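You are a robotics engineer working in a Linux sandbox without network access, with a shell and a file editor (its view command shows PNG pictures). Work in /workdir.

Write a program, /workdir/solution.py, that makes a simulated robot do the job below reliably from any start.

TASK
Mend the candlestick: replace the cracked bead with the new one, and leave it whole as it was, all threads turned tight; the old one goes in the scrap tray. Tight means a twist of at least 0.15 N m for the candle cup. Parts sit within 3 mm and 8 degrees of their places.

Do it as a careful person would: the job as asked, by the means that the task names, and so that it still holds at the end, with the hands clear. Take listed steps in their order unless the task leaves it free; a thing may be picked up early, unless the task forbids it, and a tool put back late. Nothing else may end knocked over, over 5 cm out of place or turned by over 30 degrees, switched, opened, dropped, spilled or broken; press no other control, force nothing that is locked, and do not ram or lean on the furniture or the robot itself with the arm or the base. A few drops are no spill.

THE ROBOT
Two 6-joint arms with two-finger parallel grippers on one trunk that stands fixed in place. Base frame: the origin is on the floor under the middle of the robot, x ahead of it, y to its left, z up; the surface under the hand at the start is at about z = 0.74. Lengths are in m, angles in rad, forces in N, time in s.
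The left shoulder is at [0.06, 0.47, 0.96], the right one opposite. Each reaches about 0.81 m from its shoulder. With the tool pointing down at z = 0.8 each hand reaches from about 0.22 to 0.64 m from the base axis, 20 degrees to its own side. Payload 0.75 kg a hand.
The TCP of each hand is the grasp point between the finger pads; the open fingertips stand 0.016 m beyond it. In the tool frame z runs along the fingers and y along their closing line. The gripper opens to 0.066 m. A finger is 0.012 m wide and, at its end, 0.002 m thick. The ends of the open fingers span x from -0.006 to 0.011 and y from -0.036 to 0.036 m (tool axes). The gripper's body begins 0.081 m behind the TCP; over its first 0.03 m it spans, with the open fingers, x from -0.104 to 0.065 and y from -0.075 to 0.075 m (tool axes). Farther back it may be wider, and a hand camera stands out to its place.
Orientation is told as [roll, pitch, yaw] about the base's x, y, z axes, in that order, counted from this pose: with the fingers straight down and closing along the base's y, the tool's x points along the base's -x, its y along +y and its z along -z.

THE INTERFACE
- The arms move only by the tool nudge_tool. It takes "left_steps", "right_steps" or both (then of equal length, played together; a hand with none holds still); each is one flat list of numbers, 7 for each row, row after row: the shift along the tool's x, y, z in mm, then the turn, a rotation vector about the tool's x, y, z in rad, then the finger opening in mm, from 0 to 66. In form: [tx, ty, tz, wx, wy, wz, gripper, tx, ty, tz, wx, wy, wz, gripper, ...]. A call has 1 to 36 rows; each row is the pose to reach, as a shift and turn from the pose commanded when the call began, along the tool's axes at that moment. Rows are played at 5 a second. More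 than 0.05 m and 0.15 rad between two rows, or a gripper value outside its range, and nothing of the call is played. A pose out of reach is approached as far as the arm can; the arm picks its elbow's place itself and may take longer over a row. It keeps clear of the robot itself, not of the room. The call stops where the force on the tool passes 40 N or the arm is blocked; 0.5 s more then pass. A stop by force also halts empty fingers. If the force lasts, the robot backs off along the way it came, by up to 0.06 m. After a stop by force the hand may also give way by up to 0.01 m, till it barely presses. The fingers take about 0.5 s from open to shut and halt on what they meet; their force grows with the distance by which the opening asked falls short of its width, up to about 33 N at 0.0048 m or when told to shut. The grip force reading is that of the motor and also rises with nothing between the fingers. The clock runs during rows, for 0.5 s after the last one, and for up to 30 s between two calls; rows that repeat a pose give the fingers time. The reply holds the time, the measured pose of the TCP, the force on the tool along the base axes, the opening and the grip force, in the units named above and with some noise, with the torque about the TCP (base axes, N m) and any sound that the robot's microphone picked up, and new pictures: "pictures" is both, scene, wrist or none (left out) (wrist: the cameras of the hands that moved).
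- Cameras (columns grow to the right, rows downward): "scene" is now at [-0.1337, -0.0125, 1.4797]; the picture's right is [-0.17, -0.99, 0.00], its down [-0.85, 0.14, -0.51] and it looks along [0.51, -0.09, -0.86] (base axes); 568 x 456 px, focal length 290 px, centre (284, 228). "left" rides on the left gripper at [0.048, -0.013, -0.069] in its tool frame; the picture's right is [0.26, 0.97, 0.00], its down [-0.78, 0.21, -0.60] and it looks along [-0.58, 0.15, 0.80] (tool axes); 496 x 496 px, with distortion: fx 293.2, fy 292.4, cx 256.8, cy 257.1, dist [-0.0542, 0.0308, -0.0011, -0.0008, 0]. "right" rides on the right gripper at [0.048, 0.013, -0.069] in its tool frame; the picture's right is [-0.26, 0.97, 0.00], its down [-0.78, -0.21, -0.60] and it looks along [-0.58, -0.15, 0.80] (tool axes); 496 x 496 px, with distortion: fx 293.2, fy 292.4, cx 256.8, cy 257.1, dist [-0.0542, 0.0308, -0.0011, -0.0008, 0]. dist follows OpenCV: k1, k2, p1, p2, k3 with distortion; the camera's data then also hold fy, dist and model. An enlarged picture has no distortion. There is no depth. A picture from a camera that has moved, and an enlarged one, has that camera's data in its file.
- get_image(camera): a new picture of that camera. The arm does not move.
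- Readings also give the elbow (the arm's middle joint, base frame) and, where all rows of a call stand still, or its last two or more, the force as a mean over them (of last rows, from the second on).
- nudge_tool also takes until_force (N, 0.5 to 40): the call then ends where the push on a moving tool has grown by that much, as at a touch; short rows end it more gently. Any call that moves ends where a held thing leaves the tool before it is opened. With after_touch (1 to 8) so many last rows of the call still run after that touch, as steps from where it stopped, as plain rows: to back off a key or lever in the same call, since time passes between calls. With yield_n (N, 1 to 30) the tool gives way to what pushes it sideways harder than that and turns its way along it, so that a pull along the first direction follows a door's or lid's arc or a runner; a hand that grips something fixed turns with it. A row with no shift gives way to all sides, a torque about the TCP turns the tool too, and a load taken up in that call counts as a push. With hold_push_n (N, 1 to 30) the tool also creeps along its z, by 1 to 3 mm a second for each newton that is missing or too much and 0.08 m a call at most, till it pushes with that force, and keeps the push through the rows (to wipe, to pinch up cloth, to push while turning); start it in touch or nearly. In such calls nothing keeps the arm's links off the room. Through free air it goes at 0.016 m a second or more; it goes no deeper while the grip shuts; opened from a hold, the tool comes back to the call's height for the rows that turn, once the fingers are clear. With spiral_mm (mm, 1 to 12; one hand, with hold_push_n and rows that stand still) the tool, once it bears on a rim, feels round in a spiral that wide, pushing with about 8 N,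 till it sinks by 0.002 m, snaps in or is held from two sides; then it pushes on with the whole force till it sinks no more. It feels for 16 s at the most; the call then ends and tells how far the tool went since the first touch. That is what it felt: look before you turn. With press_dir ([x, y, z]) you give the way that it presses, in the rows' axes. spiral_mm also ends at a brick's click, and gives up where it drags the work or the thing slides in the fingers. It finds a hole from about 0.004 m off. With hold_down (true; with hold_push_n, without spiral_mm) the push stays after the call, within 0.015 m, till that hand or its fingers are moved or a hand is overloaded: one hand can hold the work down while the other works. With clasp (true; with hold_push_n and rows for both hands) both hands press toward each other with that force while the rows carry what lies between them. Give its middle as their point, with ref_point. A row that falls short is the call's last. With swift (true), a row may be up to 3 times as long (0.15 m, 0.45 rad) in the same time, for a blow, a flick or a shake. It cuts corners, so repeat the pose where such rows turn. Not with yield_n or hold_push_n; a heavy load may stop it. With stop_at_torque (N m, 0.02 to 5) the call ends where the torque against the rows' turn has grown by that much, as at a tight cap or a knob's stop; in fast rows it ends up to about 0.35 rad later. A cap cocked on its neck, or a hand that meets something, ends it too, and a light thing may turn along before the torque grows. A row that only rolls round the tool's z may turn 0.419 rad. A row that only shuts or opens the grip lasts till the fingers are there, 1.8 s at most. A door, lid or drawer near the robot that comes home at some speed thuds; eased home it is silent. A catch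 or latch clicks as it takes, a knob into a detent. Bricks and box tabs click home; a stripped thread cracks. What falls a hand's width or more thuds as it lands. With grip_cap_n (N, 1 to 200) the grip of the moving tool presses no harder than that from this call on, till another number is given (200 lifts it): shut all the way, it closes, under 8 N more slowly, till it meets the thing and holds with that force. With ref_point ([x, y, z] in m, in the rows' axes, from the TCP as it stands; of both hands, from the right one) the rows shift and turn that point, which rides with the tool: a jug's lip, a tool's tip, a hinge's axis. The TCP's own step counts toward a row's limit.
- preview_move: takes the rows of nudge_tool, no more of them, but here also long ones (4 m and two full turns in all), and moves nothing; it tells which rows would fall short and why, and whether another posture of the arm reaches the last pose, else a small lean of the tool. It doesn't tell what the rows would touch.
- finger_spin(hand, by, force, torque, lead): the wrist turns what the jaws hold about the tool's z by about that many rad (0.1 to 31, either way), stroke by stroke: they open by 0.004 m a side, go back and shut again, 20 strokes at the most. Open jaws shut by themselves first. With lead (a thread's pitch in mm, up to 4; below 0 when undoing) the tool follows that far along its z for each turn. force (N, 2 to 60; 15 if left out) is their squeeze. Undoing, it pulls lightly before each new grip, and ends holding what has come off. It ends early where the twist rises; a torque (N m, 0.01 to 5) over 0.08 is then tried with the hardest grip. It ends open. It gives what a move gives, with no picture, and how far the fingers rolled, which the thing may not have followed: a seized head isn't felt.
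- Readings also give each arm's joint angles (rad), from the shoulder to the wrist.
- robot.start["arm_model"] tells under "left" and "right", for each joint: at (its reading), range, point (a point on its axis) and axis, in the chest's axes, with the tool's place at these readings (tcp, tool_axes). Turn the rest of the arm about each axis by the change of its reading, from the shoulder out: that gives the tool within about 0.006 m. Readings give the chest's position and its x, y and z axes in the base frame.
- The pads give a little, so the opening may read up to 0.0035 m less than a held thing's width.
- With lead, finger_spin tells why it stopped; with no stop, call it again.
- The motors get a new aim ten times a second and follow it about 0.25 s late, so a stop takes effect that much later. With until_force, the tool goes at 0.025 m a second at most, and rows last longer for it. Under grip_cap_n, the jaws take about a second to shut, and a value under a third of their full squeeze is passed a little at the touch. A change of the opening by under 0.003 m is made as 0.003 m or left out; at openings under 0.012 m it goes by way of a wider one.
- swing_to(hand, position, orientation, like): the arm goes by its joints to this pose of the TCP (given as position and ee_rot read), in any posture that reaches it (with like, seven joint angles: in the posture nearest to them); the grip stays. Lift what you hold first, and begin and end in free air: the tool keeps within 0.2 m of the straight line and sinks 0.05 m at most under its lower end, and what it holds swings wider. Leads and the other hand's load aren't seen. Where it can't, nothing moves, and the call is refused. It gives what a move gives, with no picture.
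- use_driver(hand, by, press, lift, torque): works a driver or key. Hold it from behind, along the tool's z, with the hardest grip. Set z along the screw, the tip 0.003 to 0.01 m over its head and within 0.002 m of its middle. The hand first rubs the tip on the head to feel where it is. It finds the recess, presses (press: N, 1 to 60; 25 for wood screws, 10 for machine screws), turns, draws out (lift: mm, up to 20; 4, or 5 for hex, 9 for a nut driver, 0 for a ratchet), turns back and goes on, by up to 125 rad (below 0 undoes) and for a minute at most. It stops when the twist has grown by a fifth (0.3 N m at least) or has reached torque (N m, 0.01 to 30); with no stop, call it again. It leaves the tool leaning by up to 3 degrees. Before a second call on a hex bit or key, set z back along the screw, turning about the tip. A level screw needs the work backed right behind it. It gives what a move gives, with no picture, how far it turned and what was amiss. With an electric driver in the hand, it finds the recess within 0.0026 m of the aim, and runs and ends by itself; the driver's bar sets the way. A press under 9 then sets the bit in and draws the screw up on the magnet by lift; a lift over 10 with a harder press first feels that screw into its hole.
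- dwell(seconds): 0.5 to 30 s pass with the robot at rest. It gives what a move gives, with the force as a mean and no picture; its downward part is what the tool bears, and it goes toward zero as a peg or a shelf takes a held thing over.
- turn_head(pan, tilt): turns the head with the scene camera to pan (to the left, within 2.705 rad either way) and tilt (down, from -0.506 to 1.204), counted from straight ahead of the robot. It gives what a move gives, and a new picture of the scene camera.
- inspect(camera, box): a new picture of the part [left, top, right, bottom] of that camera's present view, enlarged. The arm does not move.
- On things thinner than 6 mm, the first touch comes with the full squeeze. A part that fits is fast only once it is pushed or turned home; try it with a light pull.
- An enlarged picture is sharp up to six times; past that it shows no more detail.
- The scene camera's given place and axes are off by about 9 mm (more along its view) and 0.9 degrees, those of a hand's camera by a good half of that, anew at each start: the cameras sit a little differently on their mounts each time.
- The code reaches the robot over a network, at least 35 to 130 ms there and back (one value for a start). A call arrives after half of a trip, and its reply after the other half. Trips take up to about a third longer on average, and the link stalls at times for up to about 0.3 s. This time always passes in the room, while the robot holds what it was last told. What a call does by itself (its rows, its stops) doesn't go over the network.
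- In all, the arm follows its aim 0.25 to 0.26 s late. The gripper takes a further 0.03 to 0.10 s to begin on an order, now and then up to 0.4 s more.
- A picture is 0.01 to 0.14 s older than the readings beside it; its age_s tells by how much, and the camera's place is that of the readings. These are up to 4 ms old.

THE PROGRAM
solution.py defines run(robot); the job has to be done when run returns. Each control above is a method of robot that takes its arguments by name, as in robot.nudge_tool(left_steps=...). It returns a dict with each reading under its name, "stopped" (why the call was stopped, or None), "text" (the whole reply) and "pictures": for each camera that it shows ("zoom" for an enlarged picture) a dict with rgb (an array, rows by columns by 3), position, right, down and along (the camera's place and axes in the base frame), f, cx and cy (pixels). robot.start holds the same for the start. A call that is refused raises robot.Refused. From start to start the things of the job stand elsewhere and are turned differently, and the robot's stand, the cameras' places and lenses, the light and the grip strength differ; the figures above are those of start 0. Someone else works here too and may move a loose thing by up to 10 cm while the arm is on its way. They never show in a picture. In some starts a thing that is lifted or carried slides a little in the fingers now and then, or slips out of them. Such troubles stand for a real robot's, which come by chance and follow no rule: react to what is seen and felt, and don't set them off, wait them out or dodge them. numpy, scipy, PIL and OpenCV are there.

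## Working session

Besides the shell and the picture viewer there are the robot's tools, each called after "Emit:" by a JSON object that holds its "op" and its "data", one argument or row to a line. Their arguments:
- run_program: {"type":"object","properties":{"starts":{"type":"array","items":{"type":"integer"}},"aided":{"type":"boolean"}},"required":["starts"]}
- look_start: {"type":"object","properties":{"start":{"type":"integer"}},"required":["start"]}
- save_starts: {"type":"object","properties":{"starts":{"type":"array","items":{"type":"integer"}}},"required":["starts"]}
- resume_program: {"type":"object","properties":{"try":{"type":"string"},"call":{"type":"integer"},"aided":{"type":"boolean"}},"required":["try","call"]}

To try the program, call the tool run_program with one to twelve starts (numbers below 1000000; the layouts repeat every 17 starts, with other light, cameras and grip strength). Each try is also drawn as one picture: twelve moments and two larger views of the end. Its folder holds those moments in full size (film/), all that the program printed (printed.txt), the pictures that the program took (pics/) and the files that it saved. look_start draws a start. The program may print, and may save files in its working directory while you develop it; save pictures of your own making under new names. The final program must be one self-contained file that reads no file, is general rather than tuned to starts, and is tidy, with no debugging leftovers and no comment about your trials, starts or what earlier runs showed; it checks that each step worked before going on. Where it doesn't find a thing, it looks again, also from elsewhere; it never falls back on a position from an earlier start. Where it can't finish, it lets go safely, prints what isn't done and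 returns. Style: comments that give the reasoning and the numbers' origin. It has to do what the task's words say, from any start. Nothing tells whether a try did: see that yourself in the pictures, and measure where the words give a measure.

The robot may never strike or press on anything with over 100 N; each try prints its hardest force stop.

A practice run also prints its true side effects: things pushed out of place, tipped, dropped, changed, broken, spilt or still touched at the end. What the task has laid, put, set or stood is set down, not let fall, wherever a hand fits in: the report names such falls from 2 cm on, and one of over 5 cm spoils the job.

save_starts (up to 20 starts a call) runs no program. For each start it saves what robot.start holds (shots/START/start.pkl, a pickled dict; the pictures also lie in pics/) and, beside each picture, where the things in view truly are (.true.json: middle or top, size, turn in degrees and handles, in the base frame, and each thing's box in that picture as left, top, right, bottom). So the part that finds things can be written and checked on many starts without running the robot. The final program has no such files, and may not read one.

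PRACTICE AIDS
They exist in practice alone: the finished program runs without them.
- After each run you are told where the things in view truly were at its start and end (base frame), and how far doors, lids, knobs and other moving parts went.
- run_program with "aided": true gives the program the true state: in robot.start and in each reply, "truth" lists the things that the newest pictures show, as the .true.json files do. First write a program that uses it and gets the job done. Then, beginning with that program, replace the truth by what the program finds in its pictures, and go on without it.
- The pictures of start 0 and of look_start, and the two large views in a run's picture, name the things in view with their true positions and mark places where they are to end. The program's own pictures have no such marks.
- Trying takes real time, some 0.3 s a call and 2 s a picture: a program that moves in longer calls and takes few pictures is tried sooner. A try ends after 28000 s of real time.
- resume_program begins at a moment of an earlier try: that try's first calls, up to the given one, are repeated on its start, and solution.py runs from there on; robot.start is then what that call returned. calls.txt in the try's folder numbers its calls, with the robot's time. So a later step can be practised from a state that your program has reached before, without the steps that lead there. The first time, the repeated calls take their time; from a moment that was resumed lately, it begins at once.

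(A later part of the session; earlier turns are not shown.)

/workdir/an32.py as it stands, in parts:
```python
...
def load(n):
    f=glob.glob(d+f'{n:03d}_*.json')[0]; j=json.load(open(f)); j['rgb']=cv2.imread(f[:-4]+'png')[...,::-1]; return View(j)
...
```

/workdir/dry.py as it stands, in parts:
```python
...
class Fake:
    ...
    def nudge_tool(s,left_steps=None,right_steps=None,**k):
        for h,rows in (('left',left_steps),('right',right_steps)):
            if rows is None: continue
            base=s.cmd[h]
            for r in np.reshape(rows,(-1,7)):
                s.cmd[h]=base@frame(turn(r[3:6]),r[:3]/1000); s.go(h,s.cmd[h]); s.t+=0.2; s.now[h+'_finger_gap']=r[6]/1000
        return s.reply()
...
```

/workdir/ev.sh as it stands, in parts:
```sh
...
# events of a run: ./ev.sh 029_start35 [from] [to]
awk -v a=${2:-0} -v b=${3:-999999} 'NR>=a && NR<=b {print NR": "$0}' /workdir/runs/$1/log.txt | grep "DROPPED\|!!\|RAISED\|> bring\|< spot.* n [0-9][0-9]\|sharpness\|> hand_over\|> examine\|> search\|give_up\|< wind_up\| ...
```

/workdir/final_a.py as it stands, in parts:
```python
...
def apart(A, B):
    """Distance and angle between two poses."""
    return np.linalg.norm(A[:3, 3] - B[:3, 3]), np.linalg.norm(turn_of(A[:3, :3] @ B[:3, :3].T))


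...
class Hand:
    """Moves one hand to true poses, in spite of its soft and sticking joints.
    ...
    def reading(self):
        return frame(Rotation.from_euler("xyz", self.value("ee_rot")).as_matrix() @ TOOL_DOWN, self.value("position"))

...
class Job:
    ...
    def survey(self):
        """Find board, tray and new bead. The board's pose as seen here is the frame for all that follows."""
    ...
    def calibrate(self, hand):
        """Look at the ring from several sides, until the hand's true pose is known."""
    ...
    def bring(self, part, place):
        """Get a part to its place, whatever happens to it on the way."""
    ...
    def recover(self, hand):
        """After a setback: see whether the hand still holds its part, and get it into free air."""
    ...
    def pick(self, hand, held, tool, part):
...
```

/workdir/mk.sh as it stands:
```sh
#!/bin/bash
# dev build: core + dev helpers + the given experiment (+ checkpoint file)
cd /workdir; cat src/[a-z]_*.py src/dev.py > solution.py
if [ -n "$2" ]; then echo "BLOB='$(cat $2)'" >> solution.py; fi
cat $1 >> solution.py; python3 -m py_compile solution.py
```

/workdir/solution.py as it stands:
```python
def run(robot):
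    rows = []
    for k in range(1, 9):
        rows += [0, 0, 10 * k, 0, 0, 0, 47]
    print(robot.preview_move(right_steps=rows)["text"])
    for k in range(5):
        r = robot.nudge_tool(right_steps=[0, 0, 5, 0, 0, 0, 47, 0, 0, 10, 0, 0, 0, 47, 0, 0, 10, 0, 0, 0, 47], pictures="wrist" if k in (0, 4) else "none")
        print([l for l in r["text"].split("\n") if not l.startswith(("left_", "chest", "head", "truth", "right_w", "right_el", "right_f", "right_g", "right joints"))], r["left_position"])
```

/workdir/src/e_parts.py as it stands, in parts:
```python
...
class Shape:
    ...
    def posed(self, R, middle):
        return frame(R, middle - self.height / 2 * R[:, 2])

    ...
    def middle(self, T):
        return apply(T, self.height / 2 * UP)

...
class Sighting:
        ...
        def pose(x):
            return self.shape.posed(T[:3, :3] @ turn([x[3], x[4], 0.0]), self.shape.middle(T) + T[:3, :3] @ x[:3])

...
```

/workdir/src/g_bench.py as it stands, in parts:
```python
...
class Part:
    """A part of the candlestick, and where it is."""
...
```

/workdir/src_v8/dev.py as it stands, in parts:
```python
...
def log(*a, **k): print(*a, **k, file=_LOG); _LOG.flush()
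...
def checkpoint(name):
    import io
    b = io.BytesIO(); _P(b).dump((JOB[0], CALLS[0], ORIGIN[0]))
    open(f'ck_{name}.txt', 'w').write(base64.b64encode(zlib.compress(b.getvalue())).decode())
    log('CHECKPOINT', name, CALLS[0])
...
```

Emit:
{"op": "resume_program", "data": {
  "try": "043_start928",
  "call": 237,
  "aided": true
}}

```text
start 928: the program ran to its end; ended at 541 s after 6 calls; force stops 0; side effects: candle knop is still touched; picture: runs/045_start928/film.png
truly, at the start (base frame, m): silver stem middle [0.43, -0.048, 0.791], turned -90.0 degrees; gilt collar middle [0.43, -0.048, 0.81], turned -90.0 degrees; new bead middle [0.544, 0.083, 0.765], turned 160.0 degrees; drip pan middle [0.43, -0.048, 0.855], turned -90.0 degrees; candle cup middle [0.43, -0.048, 0.873], turned -90.0 degrees; cracked bead middle [0.43, -0.048, 0.828], turned -90.0 degrees; candle scrap top [0.49, -0.228, 0.756], turned -90.0 degrees; candlestick foot middle [0.43, -0.048, 0.808], turned -90.0 degrees; repair board middle [0.43, -0.048, 0.75], turned -90.0 degrees; scrap tray middle [0.49, -0.228, 0.766], turned -90.0 degrees
truly, at the end (base frame, m): new bead middle [0.326, 0.032, 0.891], turned 133.0 degrees; gilt collar middle [0.335, -0.115, 0.756], turned -72.0 degrees; drip pan middle [0.371, -0.259, 0.757], turned -107.0 degrees; candle cup middle [0.377, -0.171, 0.771], turned -77.0 degrees; cracked bead middle [0.489, -0.229, 0.769], turned -143.0 degrees; candle scrap top [0.49, -0.229, 0.756], turned -90.0 degrees; candlestick foot middle [0.431, -0.049, 0.808], turned -89.0 degrees; repair board middle [0.43, -0.049, 0.75], turned -90.0 degrees; scrap tray middle [0.49, -0.229, 0.766], turned -90.0 degrees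; candlestick leaflet middle [0.783, 0.041, 0.873], turned -103.0 degrees
every row is in reach
['t: 536.4', 'right_position: [0.3299, -0.0261, 0.8877]', 'right_ee_rot: [0.205, 1.552, -1.392]', 'right_contact_force: [-2.9, -2.9, 1.9]', 'right_joint angles: [0.745, 0.654, 0.0, 2.037, 2.281, 1.246, 0.332]'] [0.3348, 0.0392, 0.8978]
['t: 537.6', 'right_position: [0.3302, -0.0157, 0.8885]', 'right_ee_rot: [0.326, 1.553, -1.271]', 'right_contact_force: [-2.7, -3.6, 2.7]', 'right_joint angles: [0.764, 0.665, 0.0, 2.007, 2.299, 1.229, 0.339]'] [0.3347, 0.0392, 0.8979]
['t: 538.8', 'right_position: [0.3309, -0.0055, 0.8877]', 'right_ee_rot: [0.265, 1.552, -1.332]', 'right_contact_force: [-3.0, -2.4, 1.9]', 'right_joint angles: [0.784, 0.677, 0.0, 1.976, 2.313, 1.208, 0.347]'] [0.3347, 0.0392, 0.898]
['t: 540.1', 'right_position: [0.3363, -0.0001, 0.8873]', 'right_ee_rot: [0.171, 1.55, -1.436]', 'right_contact_force: [-2.5, -6.5, 3.4]', 'right_joint angles: [0.789, 0.688, 0.0, 1.95, 2.321, 1.19, 0.356]'] [0.3397, 0.0426, 0.8979]
['t: 541.3', 'right_position: [0.3294, 0.0151, 0.8867]', 'right_ee_rot: [0.182, 1.551, -1.41]', 'right_contact_force: [-3.8, -3.7, 3.4]', 'right_joint angles: [0.822, 0.703, 0.0, 1.915, 2.335, 1.171, 0.365]'] [0.3394, 0.0423, 0.898]
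```

```bash
cd /workdir && python3 - <<'EOF'
import json,glob,re,numpy as np
L=[l.split() for l in open('runs/043_start928/calls.txt') if l[0].isdigit()]
pics=sorted(glob.glob('runs/043_start928/pics/*.json'))
print(len(pics), pics[:5])
s=''
n=0
for c,t,_,k in [l[:4] for l in L]:
    if k=='nudge_tool': n+=1
    else:
        s+=(f'{n}n ' if n else '')+f'{k[:2]}#{c} '; n=0
print(s)
EOF
cat runs/043_start928/pics/236_right.json | head -c 600
```

```text
110 ['runs/043_start928/pics/000_left.json', 'runs/043_start928/pics/000_right.json', 'runs/043_start928/pics/000_scene.json', 'runs/043_start928/pics/006_scene.json', 'runs/043_start928/pics/007_scene.json']
sw#1 1n sw#3 1n tu#5 ge#6 in#7 1n ge#9 1n ge#11 1n ge#13 1n ge#15 2n ge#18 1n ge#20 1n ge#22 1n ge#24 1n ge#26 in#27 1n ge#29 in#30 in#31 2n ge#34 1n ge#36 4n ge#41 1n ge#43 1n ge#45 36n ge#82 4n ge#87 3n ge#91 2n ge#94 1n ge#96 1n ge#98 3n ge#102 1n ge#104 5n ge#110 2n ge#113 1n ge#115 1n ge#117 3n ge#121 1n ge#123 3n ge#127 2n ge#130 1n ge#132 1n ge#134 3n ge#138 1n ge#140 3n ge#144 2n ge#147 1n ge#149 1n ge#151 3n ge#155 2n ge#158 3n ge#162 1n ge#164 in#165 in#166 1n ge#168 3n ge#172 2n ge#175 2n sw#178 1n ge#180 1n sw#182 1n ge#184 in#185 1n ge#187 5n ge#193 2n ge#196 1n ge#198 1n ge#200 1n ge#202 1n ge#204 1n ge#206 5n ge#212 1n ge#214 2n ge#217 4n ge#222 in#223 in#224 1n ge#226 3n ge#230 2n ge#233 2n ge#236 1n ge#238 8n ge#247 8n ge#256 8n ge#265 10n ge#276 1n ge#278 8n ge#287 4n ge#292 in#293 in#294 1n ge#296 16n ge#313 10n ge#324 2n ge#327 1n ge#329 3n sw#333 2n ge#336 sw#337 1n ge#339 3n sw#343 2n ge#346 sw#347 1n ge#349 1n ge#351 3n sw#355 2n ge#358 sw#359 1n ge#361 1n ge#363 3n sw#367 2n ge#370 sw#371 2n ge#374 2n ge#377 2n ge#380 2n ge#383 2n ge#386 2n ge#389 2n ge#392 2n ge#395 
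{"position": [0.2751, -0.0315, 0.8696], "right": [-0.2112, 0.1422, -0.9671], "down": [-0.9523, 0.1928, 0.2363], "along": [0.2201, 0.9709, 0.0947], "f": 293.2, "cx": 256.8, "cy": 257.1, "fy": 292.4, "dist": [-0.0542, 0.0308, -0.0011, -0.0008, 0], "model": "radial", "age_s": 0.018}
```

```bash
cd /workdir && cat > x50.py <<'EOF'
def body(robot):
    j = Job(robot); b = j.bench; bead = b.new_bead
    lb = Hand.learn_bands
    def learn(h, miss, way, travel):
        lb(h, miss, way, travel)
        if 'hand_over' in STACK:
            d, a = apart(h.aim, h.reading())
            log('   ' * DEPTH[0], f'   {h.side} miss {np.round(1000 * miss)} way {way} mid {np.round(1000 * h.band[:, 0])} half {np.round(1000 * h.band[:, 1])} aim-read {1000 * d:.1f} {a:.3f}')
    Hand.learn_bands = learn
    j.survey(); j.calibrate(j.right); j.calibrate(j.left)
    bead.doubtful = True
    j.bring(bead, LOOSE)
    want = [None]
    tell = Part.tell_ends_apart
    def fake(p, view, close):
        tell(p, view, close)
        log('TELL', 'stands' if p.pose[2, 2] > 0 else 'on head')
        p.pose = p.shape.posed(UPRIGHT, p.middle())
    Part.tell_ends_apart = fake
    plan = Job.plan
    def forced(job, part, place):
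        other = job.left if want[0] is job.right else job.right
        other.strain = lambda T: np.inf
        try:
            r = plan(job, part, place)
        finally:
            del other.strain
        return r or plan(job, part, place)
    Job.plan = forced
    for hand in (j.right, j.left, j.right, j.left):
        want[0] = hand
        checkpoint(f'{CALLS[0]}_flip')
        bead.pose = bead.shape.posed(INVERTED, bead.middle())
        log('FLIP', hand.side)
        g = j.plan(bead, ROD)
        try:
            j.pick(*g, bead)
        except Setback:
            j.recover(j.busy)
        j.bring(bead, LOOSE)
EOF
./mk.sh x50.py
```

```text
(no output)
```

Emit:
{"op": "run_program", "data": {
  "starts": [928,7,6,16],
  "aided": true
}}

```text
start 928: the program ran to its end; ended at 413 s after 181 calls; force stops 0; side effects: none; picture: runs/046_start928/film.png
truly, at the start (base frame, m): silver stem middle [0.43, -0.048, 0.791], turned -90.0 degrees; gilt collar middle [0.43, -0.048, 0.81], turned -90.0 degrees; new bead middle [0.544, 0.083, 0.765], turned 160.0 degrees; drip pan middle [0.43, -0.048, 0.855], turned -90.0 degrees; candle cup middle [0.43, -0.048, 0.873], turned -90.0 degrees; cracked bead middle [0.43, -0.048, 0.828], turned -90.0 degrees; candle scrap top [0.49, -0.228, 0.756], turned -90.0 degrees; candlestick foot middle [0.43, -0.048, 0.808], turned -90.0 degrees; repair board middle [0.43, -0.048, 0.75], turned -90.0 degrees; scrap tray middle [0.49, -0.228, 0.766], turned -90.0 degrees
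truly, at the end (base frame, m): silver stem middle [0.43, -0.048, 0.791], turned -90.0 degrees; new bead middle [0.357, -0.17, 0.765], turned 26.0 degrees; drip pan middle [0.43, -0.048, 0.855], turned -90.0 degrees; candle cup middle [0.43, -0.048, 0.873], turned -90.0 degrees; cracked bead middle [0.43, -0.048, 0.828], turned -90.0 degrees; candle scrap top [0.49, -0.228, 0.756], turned -90.0 degrees; candlestick foot middle [0.43, -0.048, 0.808], turned -90.0 degrees; repair board middle [0.43, -0.048, 0.75], turned -90.0 degrees; scrap tray middle [0.49, -0.228, 0.766], turned -90.0 degrees

start 7: the program ran to its end; ended at 429 s after 200 calls; force stops 0; side effects: none; picture: runs/046_start7/film.png
truly, at the start (base frame, m): silver stem middle [0.33, -0.098, 0.791], turned -90.0 degrees; gilt collar middle [0.33, -0.098, 0.81], turned -90.0 degrees; new bead middle [0.418, 0.018, 0.765], turned 95.0 degrees; drip pan middle [0.33, -0.098, 0.855], turned -90.0 degrees; candle cup middle [0.33, -0.098, 0.873], turned -90.0 degrees; cracked bead middle [0.33, -0.098, 0.828], turned -90.0 degrees; candle scrap top [0.39, -0.278, 0.756], turned -90.0 degrees; candlestick foot middle [0.33, -0.098, 0.808], turned -90.0 degrees; scrap tray middle [0.39, -0.278, 0.766], turned -90.0 degrees; repair board middle [0.33, -0.098, 0.75], turned -90.0 degrees; candlestick leaflet middle [0.681, -0.018, 0.873], turned -85.0 degrees
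truly, at the end (base frame, m): silver stem middle [0.33, -0.098, 0.791], turned -91.0 degrees; gilt collar middle [0.33, -0.098, 0.81], turned -91.0 degrees; new bead middle [0.258, -0.22, 0.765], turned -17.0 degrees; gilt collar middle [0.33, -0.098, 0.845], turned -91.0 degrees; drip pan middle [0.33, -0.098, 0.855], turned -91.0 degrees; candle cup middle [0.33, -0.098, 0.873], turned -91.0 degrees; cracked bead middle [0.33, -0.098, 0.828], turned -91.0 degrees; candle scrap top [0.39, -0.278, 0.756], turned -90.0 degrees; scrap tray middle [0.39, -0.278, 0.766], turned -90.0 degrees; candlestick foot middle [0.33, -0.098, 0.808], turned -91.0 degrees; repair board middle [0.33, -0.098, 0.75], turned -90.0 degrees; nail brush middle [0.662, 0.6, 0.917], turned -90.0 degrees

start 6: the program ran to its end; ended at 440 s after 196 calls; force stops 0; side effects: none; picture: runs/046_start6/film.png
truly, at the start (base frame, m): silver stem middle [0.48, -0.098, 0.791], turned -90.0 degrees; gilt collar middle [0.48, -0.098, 0.81], turned -90.0 degrees; new bead middle [0.538, 0.005, 0.765], turned -144.0 degrees; drip pan middle [0.48, -0.098, 0.855], turned -90.0 degrees; candle cup middle [0.48, -0.098, 0.873], turned -90.0 degrees; cracked bead middle [0.48, -0.098, 0.828], turned -90.0 degrees; candle scrap top [0.54, -0.278, 0.756], turned -90.0 degrees; candlestick foot middle [0.48, -0.098, 0.808], turned -90.0 degrees; repair board middle [0.48, -0.098, 0.75], turned -90.0 degrees; scrap tray middle [0.54, -0.278, 0.766], turned -90.0 degrees
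truly, at the end (base frame, m): silver stem middle [0.48, -0.098, 0.791], turned -90.0 degrees; gilt collar middle [0.48, -0.098, 0.81], turned -90.0 degrees; new bead middle [0.407, -0.22, 0.765], turned -8.0 degrees; gilt collar middle [0.48, -0.098, 0.845], turned -90.0 degrees; drip pan middle [0.48, -0.098, 0.855], turned -90.0 degrees; candle cup middle [0.48, -0.098, 0.873], turned -90.0 degrees; cracked bead middle [0.48, -0.098, 0.828], turned -90.0 degrees; candle scrap top [0.54, -0.278, 0.756], turned -90.0 degrees; scrap tray middle [0.54, -0.278, 0.766], turned -90.0 degrees; candlestick foot middle [0.48, -0.098, 0.808], turned -90.0 degrees; repair board middle [0.48, -0.098, 0.75], turned -90.0 degrees; candlestick leaflet middle [0.809, -0.175, 0.873], turned -97.0 degrees

start 16: the program ran to its end; ended at 376 s after 174 calls; force stops 0; side effects: none; picture: runs/046_start16/film.png
truly, at the start (base frame, m): silver stem middle [0.38, -0.148, 0.791], turned -90.0 degrees; gilt collar middle [0.38, -0.148, 0.81], turned -90.0 degrees; new bead middle [0.355, 0.049, 0.765], turned -90.0 degrees; drip pan middle [0.38, -0.148, 0.855], turned -90.0 degrees; candle cup middle [0.38, -0.148, 0.873], turned -90.0 degrees; cracked bead middle [0.38, -0.148, 0.828], turned -90.0 degrees; candle scrap top [0.44, -0.328, 0.756], turned -90.0 degrees; candlestick foot middle [0.38, -0.148, 0.808], turned -90.0 degrees; repair board middle [0.38, -0.148, 0.75], turned -90.0 degrees; scrap tray middle [0.44, -0.328, 0.766], turned -90.0 degrees; candlestick leaflet middle [0.716, -0.122, 0.873], turned -75.0 degrees
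truly, at the end (base frame, m): silver stem middle [0.38, -0.148, 0.791], turned -90.0 degrees; gilt collar middle [0.38, -0.148, 0.81], turned -90.0 degrees; new bead middle [0.372, 0.0, 0.765], turned 0.0 degrees; gilt collar middle [0.38, -0.148, 0.845], turned -90.0 degrees; drip pan middle [0.38, -0.148, 0.855], turned -90.0 degrees; candle cup middle [0.38, -0.148, 0.873], turned -90.0 degrees; cracked bead middle [0.38, -0.148, 0.828], turned -90.0 degrees; candle scrap top [0.44, -0.328, 0.756], turned -90.0 degrees; candlestick foot middle [0.38, -0.148, 0.808], turned -90.0 degrees; repair board middle [0.38, -0.148, 0.75], turned -90.0 degrees; scrap tray middle [0.44, -0.328, 0.766], turned -90.0 degrees; candlestick leaflet middle [0.716, -0.122, 0.873], turned -75.0 degrees
```

```bash
cd /workdir; for s in 928 7 6 16; do echo "== $s"; grep -n "FLIP\|TELL\|RAISED\|!!\|> hand_over" runs/046_start$s/log.txt | sed 's/  */ /g; s/; the commanded.*//' | cut -c1-120; done
```

```text
== 928
39:FLIP right
60: > hand_over (left, new bead) #41 t=95.2 r=145
123:TELL on head
125:FLIP left
146: > hand_over (left, new bead) #87 t=201.3 r=348
147: !! call 88 nudge_tool stopped in row 6 (left hand): the held thing left the tool
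148: < travel RAISED Setback: the left arm stopped short (stopped in row 6 (left hand): the held thing left the tool
149: < hand_over RAISED Setback: the left arm stopped short (stopped in row 6 (left hand): the held thing left the tool
150: < put RAISED Setback: the left arm stopped short (stopped in row 6 (left hand): the held thing left the tool
165:TELL on head
167:FLIP right
186: > hand_over (right, new bead) #107 t=245.5 r=427
244:TELL stands
246:FLIP left
265: > hand_over (left, new bead) #148 t=341.9 r=611
325:TELL stands
== 7
35:FLIP right
62: > hand_over (right, new bead) #45 t=86.6 r=139
117:TELL on head
119:FLIP left
139: > hand_over (left, new bead) #85 t=170.2 r=303
200:TELL stands
202:FLIP right
222: > hand_over (right, new bead) #128 t=260.5 r=481
276:TELL stands
278:FLIP left
298: > hand_over (left, new bead) #167 t=354.5 r=670
358:TELL stands
== 6
36:FLIP right
57: > hand_over (left, new bead) #39 t=94.2 r=129
114:TELL on head
116:FLIP left
136: > hand_over (right, new bead) #79 t=180.2 r=294
194:TELL stands
196:FLIP right
218: > hand_over (right, new bead) #122 t=286.4 r=493
278:TELL stands
280:FLIP left
299: > hand_over (left, new bead) #163 t=373.5 r=661
359:TELL stands
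== 16
35:FLIP right
58: > hand_over (right, new bead) #41 t=82.2 r=112
114:TELL on head
116:FLIP left
139: > hand_over (left, new bead) #84 t=176.1 r=295
201:TELL stands
203:FLIP right
228: > hand_over (right, new bead) #134 t=281.2 r=495
284:TELL stands
286:FLIP left
292: < sight RAISED Setback: it isn't where it was
293: < pick RAISED Setback: it isn't where it was
310:TELL stands
```

```bash
cd /workdir && for s in 928; do grep -n "> hand_over\| miss \[\|see_offered\|< travel" runs/046_start$s/log.txt | awk '/hand_over/{c++} c>=1' | sed 's/  */ /g; s/\. / /g; s/\.\]/]/g' | cut -c1-190 | head -70; done
```

```text
60: > hand_over (left, new bead) #41 t=95.2 r=145
61: left miss [ 0 -1 2 4 -8 -9] way [ 1 -1 1 1 1 1] mid [-0 -4 -3 4 -5 -4] half [ 1 16 5 2 2 3] aim-read 12.1 0.025
62: < travel l #42 to [-109.3 85.9 142.7] miss 0.9 -1.3 0.011 F [2.4, -1.9, -1.8] gap 0.0304 gf 15.4 twist 2.57 q [0.71 0.51 2.09 2.16 1.05 0.42]
65: right miss [ -2 6 0 -10 -0 3] way [ 1 1 -1 1 -1 1] mid [-2 -3 -3 -7 -3 3] half [ 2 14 7 2 2 2] aim-read 10.5 0.025
66: < travel r #44 to [-112.2 3.6 161.6] miss 1.2 -3.7 0.011 F [-1.3, -1.5, -0.2] gap 0.0481 gf 0.0 twist 2.16 q [0.75 0.39 2.14 2.06 0.86 2.13]
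68: < see_offered T[-109.5 89.1 137 ]z[ 0 -0.94 0.35] merits [1.57 1.46 1.57]
69: right miss [ 1 -2 0 -8 1 5] way [ 1 1 -1 -1 -1 1] mid [ -1 -4 -3 -11 -3 6] half [ 2 14 7 1 2 2] aim-read 11.2 0.027
71: right miss [ 1 2 -0 -4 -3 4] way [-1 1 0 1 -1 -1] mid [ -1 -3 -3 -12 -4 7] half [ 2 14 7 1 2 2] aim-read 12.1 0.030
73: right miss [ 0 -1 1 10 2 -13] way [-1 -1 0 1 1 -1] mid [ -0 -4 -3 -10 -3 5] half [ 2 13 7 1 2 1] aim-read 13.9 0.027
75: right miss [-0 3 -1 -5 1 3] way [ 0 1 0 -1 -1 1] mid [ -0 -3 -3 -11 -3 6] half [ 2 13 7 1 2 1] aim-read 12.3 0.029
77: right miss [-0 0 -1 5 -2 -5] way [ 0 -1 1 1 -1 -1] mid [ -0 -3 -3 -10 -4 5] half [ 2 13 7 1 2 1] aim-read 13.9 0.029
80: < see_offered T[-110.2 89.9 137.3]z[ 0 -0.94 0.35] merits [1.55 1.57 1.56]
81: right miss [ 1 -1 2 13 1 -15] way [ 1 1 -1 1 -1 -1] mid [-0 -3 -3 -9 -3 3] half [ 2 13 7 0 2 1] aim-read 11.5 0.021
84: < see_offered T[-110.1 90.5 137.7]z[-0 -0.94 0.35] merits [1.52 1.5 1.53]
85: right miss [ 1 0 1 4 -0 -4] way [ 1 1 -1 1 -1 1] mid [-0 -3 -2 -8 -3 2] half [ 2 13 7 0 2 1] aim-read 13.1 0.027
88: < see_offered T[-110.5 90.9 138.2]z[-0.01 -0.94 0.33] merits [1.52 1.5 1.49]
89: right miss [ 1 -1 -6 -1 -3 0] way [ 1 1 1 1 1 -1] mid [ 0 -3 -4 -8 -4 2] half [ 2 13 7 0 2 1] aim-read 9.4 0.021
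91: right miss [ 0 -0 -4 -1 -1 2] way [-1 0 1 0 1 0] mid [ 0 -3 -4 -8 -4 2] half [ 2 13 8 0 2 1] aim-read 11.6 0.025
93: right miss [-0 -1 0 4 0 -1] way [ 0 0 1 1 1 -1] mid [ 0 -3 -4 -8 -4 2] half [ 2 13 8 0 2 1] aim-read 12.1 0.025
97: left miss [ 0 -3 -3 -10 4 5] way [-1 -1 1 -1 1 1] mid [-0 -5 -4 0 -3 -2] half [ 1 16 5 1 2 3] aim-read 7.4 0.017
99: left miss [-1 -8 3 3 2 -1] way [-1 -1 -1 -1 1 -1] mid [ -2 -12 -1 3 -1 -2] half [ 1 16 5 1 2 3] aim-read 4.9 0.012
100: < travel l #62 to [-134.5 442 248 ] miss 1.5 1.1 0.004 F [-1.0, -0.5, -0.3] gap 0.0476 gf 0.0 twist 0.28 q [ 0.29 -0.35 2.12 0.05 1.38 0.25]
105: < travel r #65 to [ -69.6 -120.2 60 ] miss 1.0 -0.4 0.008 F [1.2, 1.6, -1.7] gap 0.0304 gf 12.9 twist -0.46 q [0.8 0.47 1.78 0.01 0.85 0.5 ]
118: < travel r #73 to [ -72.9 -181.5 150 ] miss 0.6 1.3 0.003 F [2.2, 2.1, -0.9] gap 0.0464 gf 0.1 twist 0.91 q [ 0.69 0.18 1.88 0.01 1.04 -0.88]
129: < travel r #77 to [-146.2 -357.9 248 ] miss 0.8 0.7 0.007 F [0.4, 0.4, 0.5] gap 0.0464 gf 0.0 twist -0.28 q [ 0.29 -0.43 2.18 0.01 1.33 0.3 ]
130: < travel l #78 to [ -73.2 -118.1 59.9] miss 2.5 -2.2 0.004 F [1.5, -2.7, 0.2] gap 0.0476 gf 0.0 twist 0.17 q [ 1.16 1.04 0.89 -0.26 0.52 0.39] cpu 1.1
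146: > hand_over (left, new bead) #87 t=201.3 r=348
148: < travel RAISED Setback: the left arm stopped short (stopped in row 6 (left hand): the held thing left the tool; the commanded pose is now the measured one)
154: < travel l #91 to [-29.3 73.6 170 ] miss 2.0 -2.4 0.007 F [5.4, -7.0, 1.7] gap 0.0467 gf 0.0 twist -1.01 q [ 0.89 0.83 0.73 0.05 1.59 -1.04]
159: < travel l #93 to [-134.5 442 248 ] miss 1.2 2.3 0.007 F [-0.9, 0.8, 1.2] gap 0.0467 gf 0.1 twist 0.28 q [ 0.29 -0.36 2.13 0.05 1.38 0.25]
160: < travel r #95 to [ -86.8 -227.1 150 ] miss 0.9 -2.3 0.005 F [-2.3, -1.4, -0.8] gap 0.0464 gf 0.2 twist 0.00 q [0.61 0.07 2.04 0.01 0.99 0.03]
171: < travel r #99 to [ -33.6 -190.9 59.6] miss 1.0 -0.2 0.005 F [-1.1, -1.7, -0.6] gap 0.0464 gf 0.0 twist -0.28 q [0.61 0.42 1.88 0.01 0.81 0.31]
186: > hand_over (right, new bead) #107 t=245.5 r=427
187: right miss [-1 0 3 -7 -1 3] way [1 1 1 1 1 1] mid [-1 -2 -0 -7 -2 1] half [ 2 13 8 1 2 2] aim-read 10.5 0.023
188: < travel r #109 to [-113.6 47 139.5] miss 1.4 -1.5 0.007 F [-0.9, -0.3, -0.2] gap 0.0304 gf 15.8 twist -1.01 q [0.83 0.66 2.02 2.36 1.19 1.89]
191: left miss [-0 17 5 2 -4 -5] way [ 1 1 1 1 1 -1] mid [ 0 -5 2 1 -4 -1] half [ 1 15 5 1 2 2] aim-read 9.0 0.024
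192: < travel l #111 to [-113.6 132.2 135.6] miss 2.0 -8.8 0.021 F [0.6, -0.1, -0.3] gap 0.0467 gf 0.1 twist 2.54 q [0.6 0.63 2.2 2.21 1.4 0.23]
194: < see_offered T[-113.2 42.7 137.4]z[0.02 1 0.03] merits [1.62 1.63 1.61]
195: left miss [ 0 7 -3 1 -1 2] way [ 1 1 -1 1 -1 1] mid [ 0 -1 0 2 -4 -0] half [ 1 15 5 1 2 2] aim-read 10.9 0.027
197: left miss [-1 -4 -1 0 -0 -5] way [ 0 -1 1 -1 1 -1] mid [ 0 -3 -0 2 -5 -2] half [ 1 15 5 1 2 2] aim-read 11.0 0.024
199: left miss [-1 2 0 -2 -2 2] way [0 1 1 0 0 1] mid [ 0 -2 -0 2 -5 -1] half [ 1 15 5 1 2 2] aim-read 9.6 0.024
201: left miss [ 0 -1 0 0 0 -2] way [ 1 -1 0 1 1 -1] mid [ 0 -3 -0 2 -5 -2] half [ 1 15 5 1 2 1] aim-read 12.8 0.029
204: < see_offered T[-113.2 42.8 137.8]z[0.03 1 0 ] merits [1.55 1.56 1.53]
205: left miss [ 0 2 2 -1 0 3] way [ 1 1 -1 1 1 1] mid [ 0 -2 0 2 -5 -1] half [ 1 15 5 1 2 1] aim-read 11.4 0.029
207: left miss [ 1 1 -1 2 2 -6] way [ 0 -1 -1 1 0 -1] mid [ 0 -2 -0 2 -5 -2] half [ 1 15 5 1 2 1] aim-read 14.3 0.028
210: < see_offered T[-113 43 138.2]z[ 0.03 1 -0 ] merits [1.51 1.51 1.51]
211: left miss [-2 -0 -1 -8 1 3] way [ 1 1 -1 1 -1 1] mid [-0 -2 -0 1 -4 -1] half [ 1 15 5 1 2 1] aim-read 10.6 0.025
214: < see_offered T[-113.4 43 138.4]z[ 0.04 1 -0.02] merits [1.48 1.49 1.5 ]
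215: left miss [-2 -2 -1 -6 -3 2] way [ 1 1 -1 1 1 -1] mid [-1 -2 -0 -0 -5 -1] half [ 1 15 5 1 2 1] aim-read 10.4 0.026
219: right miss [ 4 -0 -1 12 -1 -4] way [-1 -1 1 -1 1 -1] mid [ 1 -2 -1 -3 -2 -1] half [ 2 13 8 1 2 2] aim-read 9.7 0.022
221: right miss [-5 -5 -9 5 7 -3] way [-1 -1 -1 -1 1 -1] mid [-4 -7 -9 1 5 -4] half [ 2 13 7 1 2 2] aim-read 3.4 0.015
222: < travel r #127 to [-146.2 -357.9 248 ] miss 0.6 3.7 0.009 F [0.0, -0.4, 0.0] gap 0.0473 gf 0.0 twist -0.28 q [ 0.28 -0.43 2.18 0.01 1.34 0.3 ]
227: < travel l #129 to [-90.6 75.5 60.3] miss 1.1 0.8 0.005 F [-1.1, 1.6, 0.3] gap 0.0304 gf 12.6 twist -0.59 q [ 0.98 0.76 1.24 0.05 1.16 -0.63]
239: < travel l #136 to [-150.4 89.2 150 ] miss 0.8 -0.0 0.003 F [1.0, -1.1, -1.9] gap 0.0476 gf 0.1 twist 0.89 q [1.08 0.5 1.39 0.05 1.27 0.85]
250: < travel l #140 to [-90.6 75.2 59.5] miss 1.4 1.4 0.003 F [0.8, -0.6, -0.9] gap 0.0476 gf 0.0 twist -0.59 q [ 0.99 0.76 1.23 0.05 1.16 -0.62]
265: > hand_over (left, new bead) #148 t=341.9 r=611
266: left miss [ 1 0 3 2 -2 -4] way [-1 -1 1 1 -1 1] mid [ 1 -3 -2 2 -2 -5] half [ 2 15 5 1 2 1] aim-read 13.8 0.025
267: < travel l #150 to [-114.4 37.2 139.9] miss 0.5 -1.4 0.004 F [1.6, -0.3, -2.1] gap 0.0304 gf 12.1 twist 1.63 q [0.81 0.68 1.95 2.36 1.22 1.9 ]
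270: right miss [-0 7 9 -7 -5 7] way [ 1 1 1 1 1 -1] mid [-4 -0 -1 -5 -0 2] half [ 2 13 7 1 2 2] aim-read 7.4 0.020
271: < travel r #152 to [-112.4 -47 133.8] miss 4.1 -6.1 0.025 F [0.1, 0.0, -1.2] gap 0.0473 gf 0.1 twist -2.52 q [0.62 0.61 2.27 2.18 1.36 0.24]
273: < see_offered T[-111.6 42.4 138.6]z[-0.02 -1 -0 ] merits [1.63 1.62 1.64]
274: right miss [ 2 -1 -4 2 -2 4] way [ 1 1 -1 1 -1 1] mid [-3 -1 -3 -4 -1 4] half [ 2 13 7 1 2 2] aim-read 7.9 0.022
276: right miss [ 2 5 -1 1 -2 -3] way [-1 1 1 -1 1 -1] mid [-2 1 -3 -4 -2 3] half [ 2 13 7 1 2 1] aim-read 9.8 0.023
278: right miss [ 1 -6 3 -3 -3 2] way [-1 -1 1 -1 1 1] mid [-2 -1 -2 -4 -3 4] half [ 2 12 7 1 2 1] aim-read 10.5 0.028
280: right miss [-1 -3 1 3 -0 -5] way [-1 1 -1 1 1 -1] mid [-2 -2 -2 -4 -3 3] half [ 2 12 7 1 2 1] aim-read 8.1 0.020
283: < see_offered T[-112.2 44.3 138.7]z[-0.01 -1 -0.01] merits [1.55 1.56 1.52]
284: right miss [ 4 -5 4 4 -4 -4] way [ 1 1 -1 1 -1 1] mid [-1 -3 -1 -3 -3 2] half [ 2 13 7 1 2 1] aim-read 8.8 0.023
286: right miss [ 3 -3 2 3 -4 -4] way [-1 1 -1 -1 1 1] mid [-1 -3 -1 -2 -4 1] half [ 2 13 8 1 2 1] aim-read 9.4 0.024
289: < see_offered T[-112.5 44.2 138.9]z[-0.01 -1 -0.02] merits [1.47 1.47 1.47]
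290: right miss [ 0 -4 1 -5 -4 -2] way [ 1 1 -1 1 -1 1] mid [-1 -4 -1 -3 -5 1] half [ 2 13 8 1 2 1] aim-read 9.6 0.025
```

```bash
cd /workdir && cat > solution.py <<'EOF'
def run(robot):
    print(robot.start["text"])
    r = robot.get_image(camera="scene")
    r = robot.inspect(camera="scene", box=[150, 120, 420, 400])
    r = robot.get_image(camera="left")
    r = robot.get_image(camera="right")
EOF
```

```text
(no output)
```

Emit:
{"op": "resume_program", "data": {
  "try": "043_start928",
  "call": 330,
  "aided": true
}}

```text
start 928: the program ran to its end; ended at 716 s after 4 calls; force stops 1, the hardest at 40 N; side effects: candle knop is still touched; picture: runs/047_start928/film.png
truly, at the start (base frame, m): silver stem middle [0.43, -0.048, 0.791], turned -90.0 degrees; gilt collar middle [0.43, -0.048, 0.81], turned -90.0 degrees; new bead middle [0.544, 0.083, 0.765], turned 160.0 degrees; drip pan middle [0.43, -0.048, 0.855], turned -90.0 degrees; candle cup middle [0.43, -0.048, 0.873], turned -90.0 degrees; cracked bead middle [0.43, -0.048, 0.828], turned -90.0 degrees; candle scrap top [0.49, -0.228, 0.756], turned -90.0 degrees; candlestick foot middle [0.43, -0.048, 0.808], turned -90.0 degrees; repair board middle [0.43, -0.048, 0.75], turned -90.0 degrees; scrap tray middle [0.49, -0.228, 0.766], turned -90.0 degrees
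truly, at the end (base frame, m): silver stem middle [0.431, -0.049, 0.791], turned -89.0 degrees; gilt collar middle [0.431, -0.05, 0.81], turned -89.0 degrees; new bead middle [0.312, 0.05, 0.872], turned 5.0 degrees; gilt collar middle [0.335, -0.115, 0.756], turned -72.0 degrees; drip pan middle [0.371, -0.259, 0.757], turned -107.0 degrees; candle cup middle [0.377, -0.171, 0.771], turned -77.0 degrees; cracked bead middle [0.489, -0.229, 0.769], turned -143.0 degrees; candlestick foot middle [0.431, -0.049, 0.808], turned -89.0 degrees; repair board middle [0.43, -0.049, 0.75], turned -90.0 degrees; scrap tray middle [0.49, -0.229, 0.766], turned -90.0 degrees
t: 715.6
left_position: [0.3466, 0.131, 0.8736]
left_ee_rot: [2.67, 1.4, -1.941]
left_contact_force: [0.5, -0.1, -0.4]
left_wrist_torque: [0.13, 0.0, 0.04]
left_finger_gap: 0.0464
left_grasp_force: 0.1
left_joint angles: [0.492, 0.752, 0.0, 2.213, 2.185, 1.621, 0.223]
left_elbow: [0.2789, 0.3521, 1.1391]
right_position: [0.3085, 0.0391, 0.8647]
right_ee_rot: [-1.402, -0.052, 3.09]
right_contact_force: [0.3, -0.2, -1.4]
right_wrist_torque: [0.11, 0.0, -0.01]
right_finger_gap: 0.0304
right_grasp_force: 12.7
right_joint angles: [0.916, 0.689, 0.0, 1.901, 2.386, 0.969, 1.997]
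right_elbow: [0.2039, -0.282, 1.154]
left joints allow a turn about the tool's z of: [3.142, -2.793]
chest position: [-0.0001, -0.0003, 0.9599]
chest axes: [[1.0, -0.0001, 0.0], [0.0001, 1.0, 0.0], [0.0, 0.0, 1.0]]
head pan, tilt: [-0.051, 0.852]
stops so far: 1, the hardest at 40 N
stopped in row 6 (left hand): the force on the tool passed its limit at 40 N (the readings are from after the stop); the commanded pose is now the measured one
```

```bash
cd /workdir && ls runs/047_start928/pics | tail -12; python3 - <<'EOF'
import glob,cv2,numpy as np
P=sorted(glob.glob('/workdir/runs/047_start928/pics/*.png'))[-4:]
I=[cv2.resize(cv2.imread(p),(640,600)) for p in P]
cv2.imwrite('/workdir/m.png',np.vstack([np.hstack(I[:2]),np.hstack(I[2:])]))
print(P)
EOF
```

```text
380_scene.json
380_scene.png
381_zoom.json
381_zoom.png
382_left.json
382_left.png
383_right.json
383_right.png
['/workdir/runs/047_start928/pics/380_scene.png', '/workdir/runs/047_start928/pics/381_zoom.png', '/workdir/runs/047_start928/pics/382_left.png', '/workdir/runs/047_start928/pics/383_right.png']
```

View /workdir/m.png

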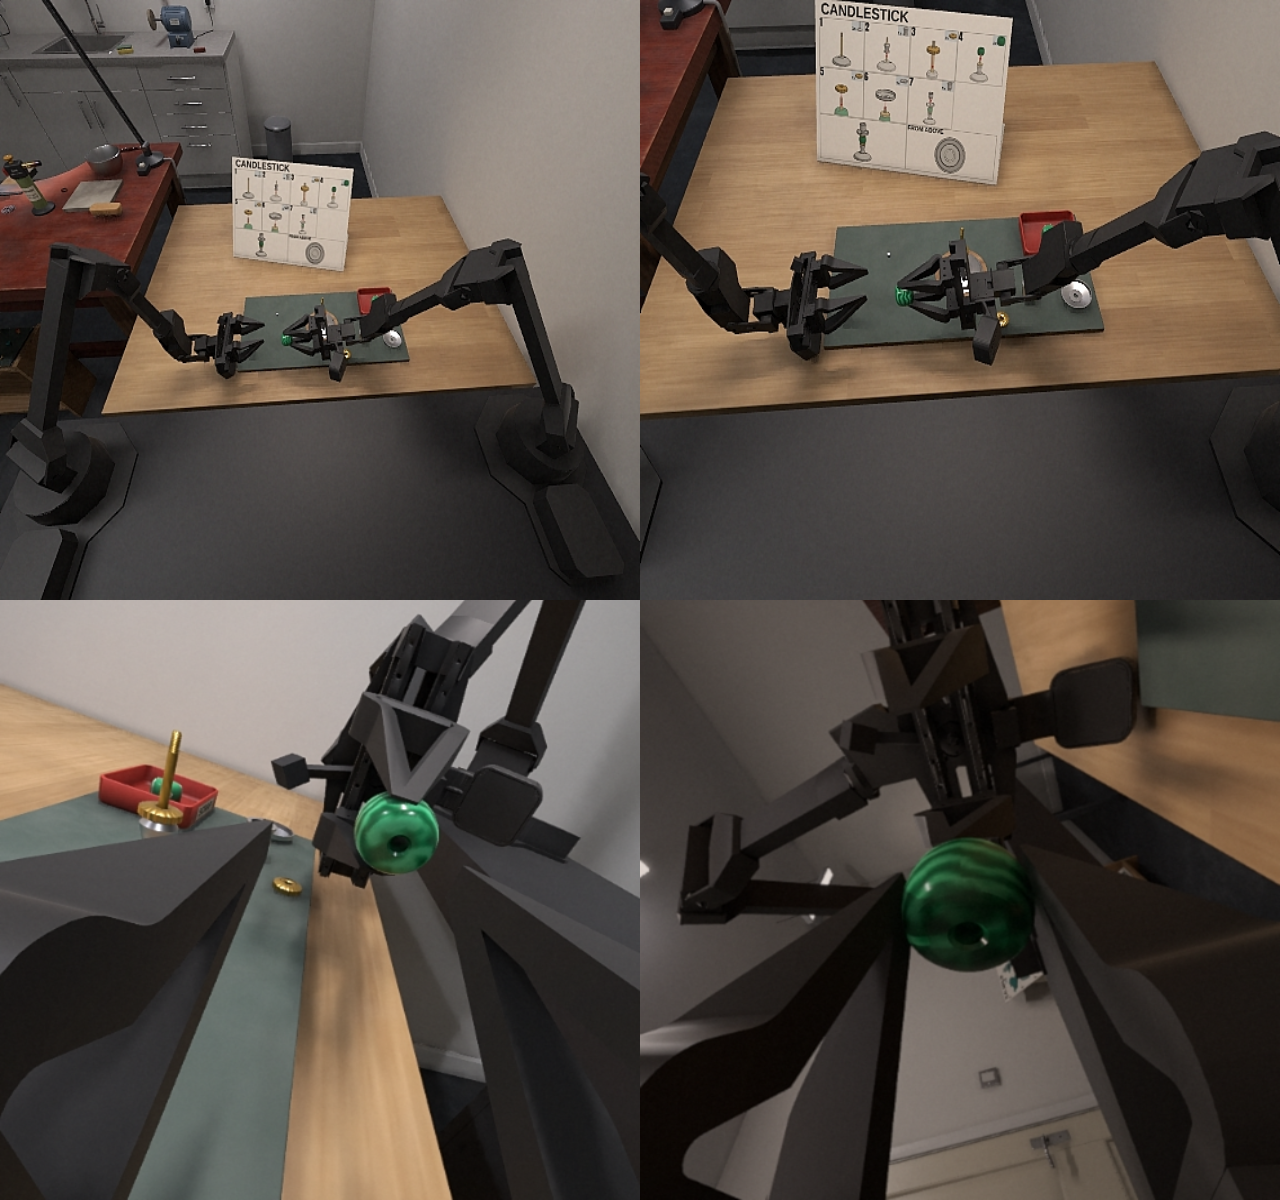

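```bash
cd /workdir && sed -n 196,213p runs/043_start928/calls.txt | tr '\n' ';'; cat > solution.py <<'EOF'
def show(r):
    print([l for l in r["text"].split("\n") if not l.startswith(("chest", "head", "truth", "right_el", "left_el", "right joints", "left joints", "left_w", "right_w"))])
def run(robot):
    show(robot.start)
    print(robot.preview_move(right_steps=[0, 0, 0, 0, 0, 0, 47] * 2)["text"])
    show(robot.nudge_tool(right_steps=[0, 0, 0, 0, 0, 0, 47] * 2))
    show(robot.nudge_tool(right_steps=[0, 0, 0, 0, 0, 0, 47] * 2))
EOF
```

```text
196 433.6 s get_image;197 442.2 s nudge_tool;198 442.3 s get_image;199 448.1 s nudge_tool;200 448.2 s get_image;201 451.0 s nudge_tool;202 451.2 s get_image;203 453.2 s nudge_tool;204 453.3 s get_image;205 455.3 s nudge_tool;206 455.4 s get_image;207 457.1 s nudge_tool;208 458.9 s nudge_tool;209 460.1 s nudge_tool;210 462.1 s nudge_tool;211 469.5 s nudge_tool;212 469.7 s get_image;213 478.4 s nudge_tool;
```

Emit:
{"op": "resume_program", "data": {
  "try": "043_start928",
  "call": 209,
  "aided": true
}}

```text
start 928: the program ran to its end; ended at 462 s after 3 calls; force stops 0; side effects: candle knop is still touched; picture: runs/048_start928/film.png
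truly, at the start (base frame, m): silver stem middle [0.43, -0.048, 0.791], turned -90.0 degrees; gilt collar middle [0.43, -0.048, 0.81], turned -90.0 degrees; new bead middle [0.544, 0.083, 0.765], turned 160.0 degrees; drip pan middle [0.43, -0.048, 0.855], turned -90.0 degrees; candle cup middle [0.43, -0.048, 0.873], turned -90.0 degrees; cracked bead middle [0.43, -0.048, 0.828], turned -90.0 degrees; candle scrap top [0.49, -0.228, 0.756], turned -90.0 degrees; candlestick foot middle [0.43, -0.048, 0.808], turned -90.0 degrees; repair board middle [0.43, -0.048, 0.75], turned -90.0 degrees; scrap tray middle [0.49, -0.228, 0.766], turned -90.0 degrees
truly, at the end (base frame, m): silver stem middle [0.431, -0.049, 0.791], turned -89.0 degrees; gilt collar middle [0.431, -0.05, 0.81], turned -89.0 degrees; new bead middle [0.32, 0.056, 0.888], turned 179.0 degrees; gilt collar middle [0.335, -0.115, 0.756], turned -72.0 degrees; drip pan middle [0.371, -0.259, 0.757], turned -107.0 degrees; candle cup middle [0.377, -0.171, 0.771], turned -77.0 degrees; cracked bead middle [0.489, -0.229, 0.769], turned -143.0 degrees; candle scrap top [0.49, -0.229, 0.756], turned -90.0 degrees; candlestick foot middle [0.431, -0.049, 0.808], turned -89.0 degrees; repair board middle [0.43, -0.049, 0.75], turned -90.0 degrees; scrap tray middle [0.49, -0.229, 0.766], turned -90.0 degrees
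['t: 460.1', 'left_position: [0.3361, 0.0683, 0.8894]', 'left_ee_rot: [-2.887, 1.485, -1.314]', 'left_contact_force: [-1.3, 1.1, -0.2]', 'left_mean force: [-1.1, 0.28, -0.06]', 'left_finger_gap: 0.0307', 'left_grasp_force: 12.7', 'left_joint angles: [0.634, 0.689, 0.0, 2.093, 2.199, 1.442, 0.267]', 'right_position: [0.2974, 0.0517, 0.8795]', 'right_ee_rot: [-1.515, 0.002, 2.298]', 'right_contact_force: [-0.8, -1.2, 0.4]', 'right_mean force: [-0.28, -0.82, 0.43]', 'right_finger_gap: 0.0467', 'right_grasp_force: 0.0', 'right_joint angles: [1.346, 0.719, 0.0, 1.873, -2.424, 1.079, 1.216]']
every row is in reach
['t: 461.4', 'left_position: [0.3362, 0.0683, 0.8895]', 'left_ee_rot: [-2.885, 1.484, -1.311]', 'left_contact_force: [-1.1, 1.2, 0.0]', 'left_mean force: [-0.59, 0.23, 0.02]', 'left_finger_gap: 0.0307', 'left_grasp_force: 12.7', 'left_joint angles: [0.634, 0.689, 0.0, 2.093, 2.199, 1.442, 0.267]', 'right_position: [0.2975, 0.0518, 0.8796]', 'right_ee_rot: [-1.515, 0.002, 2.298]', 'right_contact_force: [0.0, -0.1, 0.9]', 'right_mean force: [-0.38, -0.68, 0.77]', 'right_finger_gap: 0.0467', 'right_grasp_force: 0.1', 'right_joint angles: [1.346, 0.719, 0.0, 1.873, -2.424, 1.079, 1.216]']
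['t: 462.4', 'left_position: [0.3363, 0.0683, 0.8896]', 'left_ee_rot: [-2.883, 1.483, -1.309]', 'left_contact_force: [-0.8, -0.2, 0.9]', 'left_mean force: [-0.57, 0.35, -0.02]', 'left_finger_gap: 0.0307', 'left_grasp_force: 12.4', 'left_joint angles: [0.634, 0.689, 0.0, 2.093, 2.199, 1.442, 0.267]', 'right_position: [0.2975, 0.0518, 0.8797]', 'right_ee_rot: [-1.515, 0.002, 2.298]', 'right_contact_force: [-0.4, -1.1, 1.0]', 'right_mean force: [-0.31, -0.6, 0.99]', 'right_finger_gap: 0.0467', 'right_grasp_force: 0.0', 'right_joint angles: [1.346, 0.719, 0.0, 1.873, -2.424, 1.079, 1.216]']
```

```bash
cd /workdir && cat > solution.py <<'EOF'
def show(r):
    print([l for l in r["text"].split("\n") if not l.startswith(("chest", "head", "truth", "left_"))])
def run(robot):
    show(robot.start)
    print(robot.start.get("arm_model", {}).get("right", {}).get("range"))
    show(robot.nudge_tool(right_steps=[0, 0, 0, 0, 0, 0, 47] * 2))
EOF
grep -h "< travel r.*-357.9" runs/046_start928/log.txt | sed 's/  */ /g' | head -3; python3 -c "
import pickle,glob
s=pickle.load(open(sorted(glob.glob('/workdir/shots/*/start.pkl'))[0],'rb')); print(s['arm_model']['right']['range'])"
```

```text
 < travel r #16 to [-146.2 -357.9 248. ] miss 0.6 1.2 0.010 F [0.8, 0.9, 0.8] gap 0.0481 gf 0.1 twist -0.28 q [ 0.28 -0.42 2.18 0.01 1.33 0.3 ]
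 < travel r #77 to [-146.2 -357.9 248. ] miss 0.8 0.7 0.007 F [0.4, 0.4, 0.5] gap 0.0464 gf 0.0 twist -0.28 q [ 0.29 -0.43 2.18 0.01 1.33 0.3 ]
 < travel r #127 to [-146.2 -357.9 248. ] miss 0.6 3.7 0.009 F [0.0, -0.4, 0.0] gap 0.0473 gf 0.0 twist -0.28 q [ 0.28 -0.43 2.18 0.01 1.34 0.3 ]
[[-3.05433, 3.05433], [-1.81514, 1.22173], [0.0, 0.0], [0.03491, 3.10669], [-3.05433, 3.05433], [-1.8326, 2.19911], [-3.05433, 3.05433]]
```

Emit:
{"op": "resume_program", "data": {
  "try": "043_start928",
  "call": 211,
  "aided": true
}}

```text
start 928: the program ran to its end; ended at 471 s after 1 calls; force stops 0; side effects: candle knop is still touched; picture: runs/049_start928/film.png
truly, at the start (base frame, m): silver stem middle [0.43, -0.048, 0.791], turned -90.0 degrees; gilt collar middle [0.43, -0.048, 0.81], turned -90.0 degrees; new bead middle [0.544, 0.083, 0.765], turned 160.0 degrees; drip pan middle [0.43, -0.048, 0.855], turned -90.0 degrees; candle cup middle [0.43, -0.048, 0.873], turned -90.0 degrees; cracked bead middle [0.43, -0.048, 0.828], turned -90.0 degrees; candle scrap top [0.49, -0.228, 0.756], turned -90.0 degrees; candlestick foot middle [0.43, -0.048, 0.808], turned -90.0 degrees; repair board middle [0.43, -0.048, 0.75], turned -90.0 degrees; scrap tray middle [0.49, -0.228, 0.766], turned -90.0 degrees
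truly, at the end (base frame, m): silver stem middle [0.431, -0.049, 0.791], turned -89.0 degrees; gilt collar middle [0.431, -0.05, 0.81], turned -89.0 degrees; new bead middle [0.321, 0.056, 0.889], turned -178.0 degrees; gilt collar middle [0.335, -0.115, 0.756], turned -72.0 degrees; drip pan middle [0.371, -0.259, 0.757], turned -107.0 degrees; candle cup middle [0.377, -0.171, 0.771], turned -77.0 degrees; cracked bead middle [0.489, -0.229, 0.769], turned -143.0 degrees; candle scrap top [0.49, -0.229, 0.756], turned -90.0 degrees; candlestick foot middle [0.431, -0.049, 0.808], turned -89.0 degrees; repair board middle [0.43, -0.049, 0.75], turned -90.0 degrees; scrap tray middle [0.49, -0.229, 0.766], turned -90.0 degrees
['t: 469.5', 'right_position: [0.3066, -0.3845, 1.0056]', 'right_ee_rot: [0.031, -0.047, -0.017]', 'right_contact_force: [1.0, -0.2, 0.2]', 'right_wrist_torque: [-0.01, -0.02, -0.02]', 'right_finger_gap: 0.0467', 'right_grasp_force: 0.0', 'right_joint angles: [0.323, -0.34, 0.0, 2.105, 0.016, 1.325, 0.335]', 'right_elbow: [0.0179, -0.484, 1.263]', "right joints allow a turn about the tool's z of: [2.618, -3.316]"]
[[-3.05433, 3.05433], [-1.81514, 1.22173], [0.0, 0.0], [0.03491, 3.10669], [-3.05433, 3.05433], [-1.8326, 2.19911], [-3.05433, 3.05433]]
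['t: 470.6', 'right_position: [0.3065, -0.3845, 1.0055]', 'right_ee_rot: [0.032, -0.045, -0.017]', 'right_contact_force: [0.5, 0.4, 0.6]', 'right_mean force: [0.77, 0.1, 0.65]', 'right_wrist_torque: [0.01, 0.04, 0.0]', 'right_finger_gap: 0.0467', 'right_grasp_force: 0.1', 'right_joint angles: [0.323, -0.34, 0.0, 2.105, 0.016, 1.325, 0.335]', 'right_elbow: [0.0179, -0.484, 1.263]', "right joints allow a turn about the tool's z of: [2.618, -3.316]"]
```

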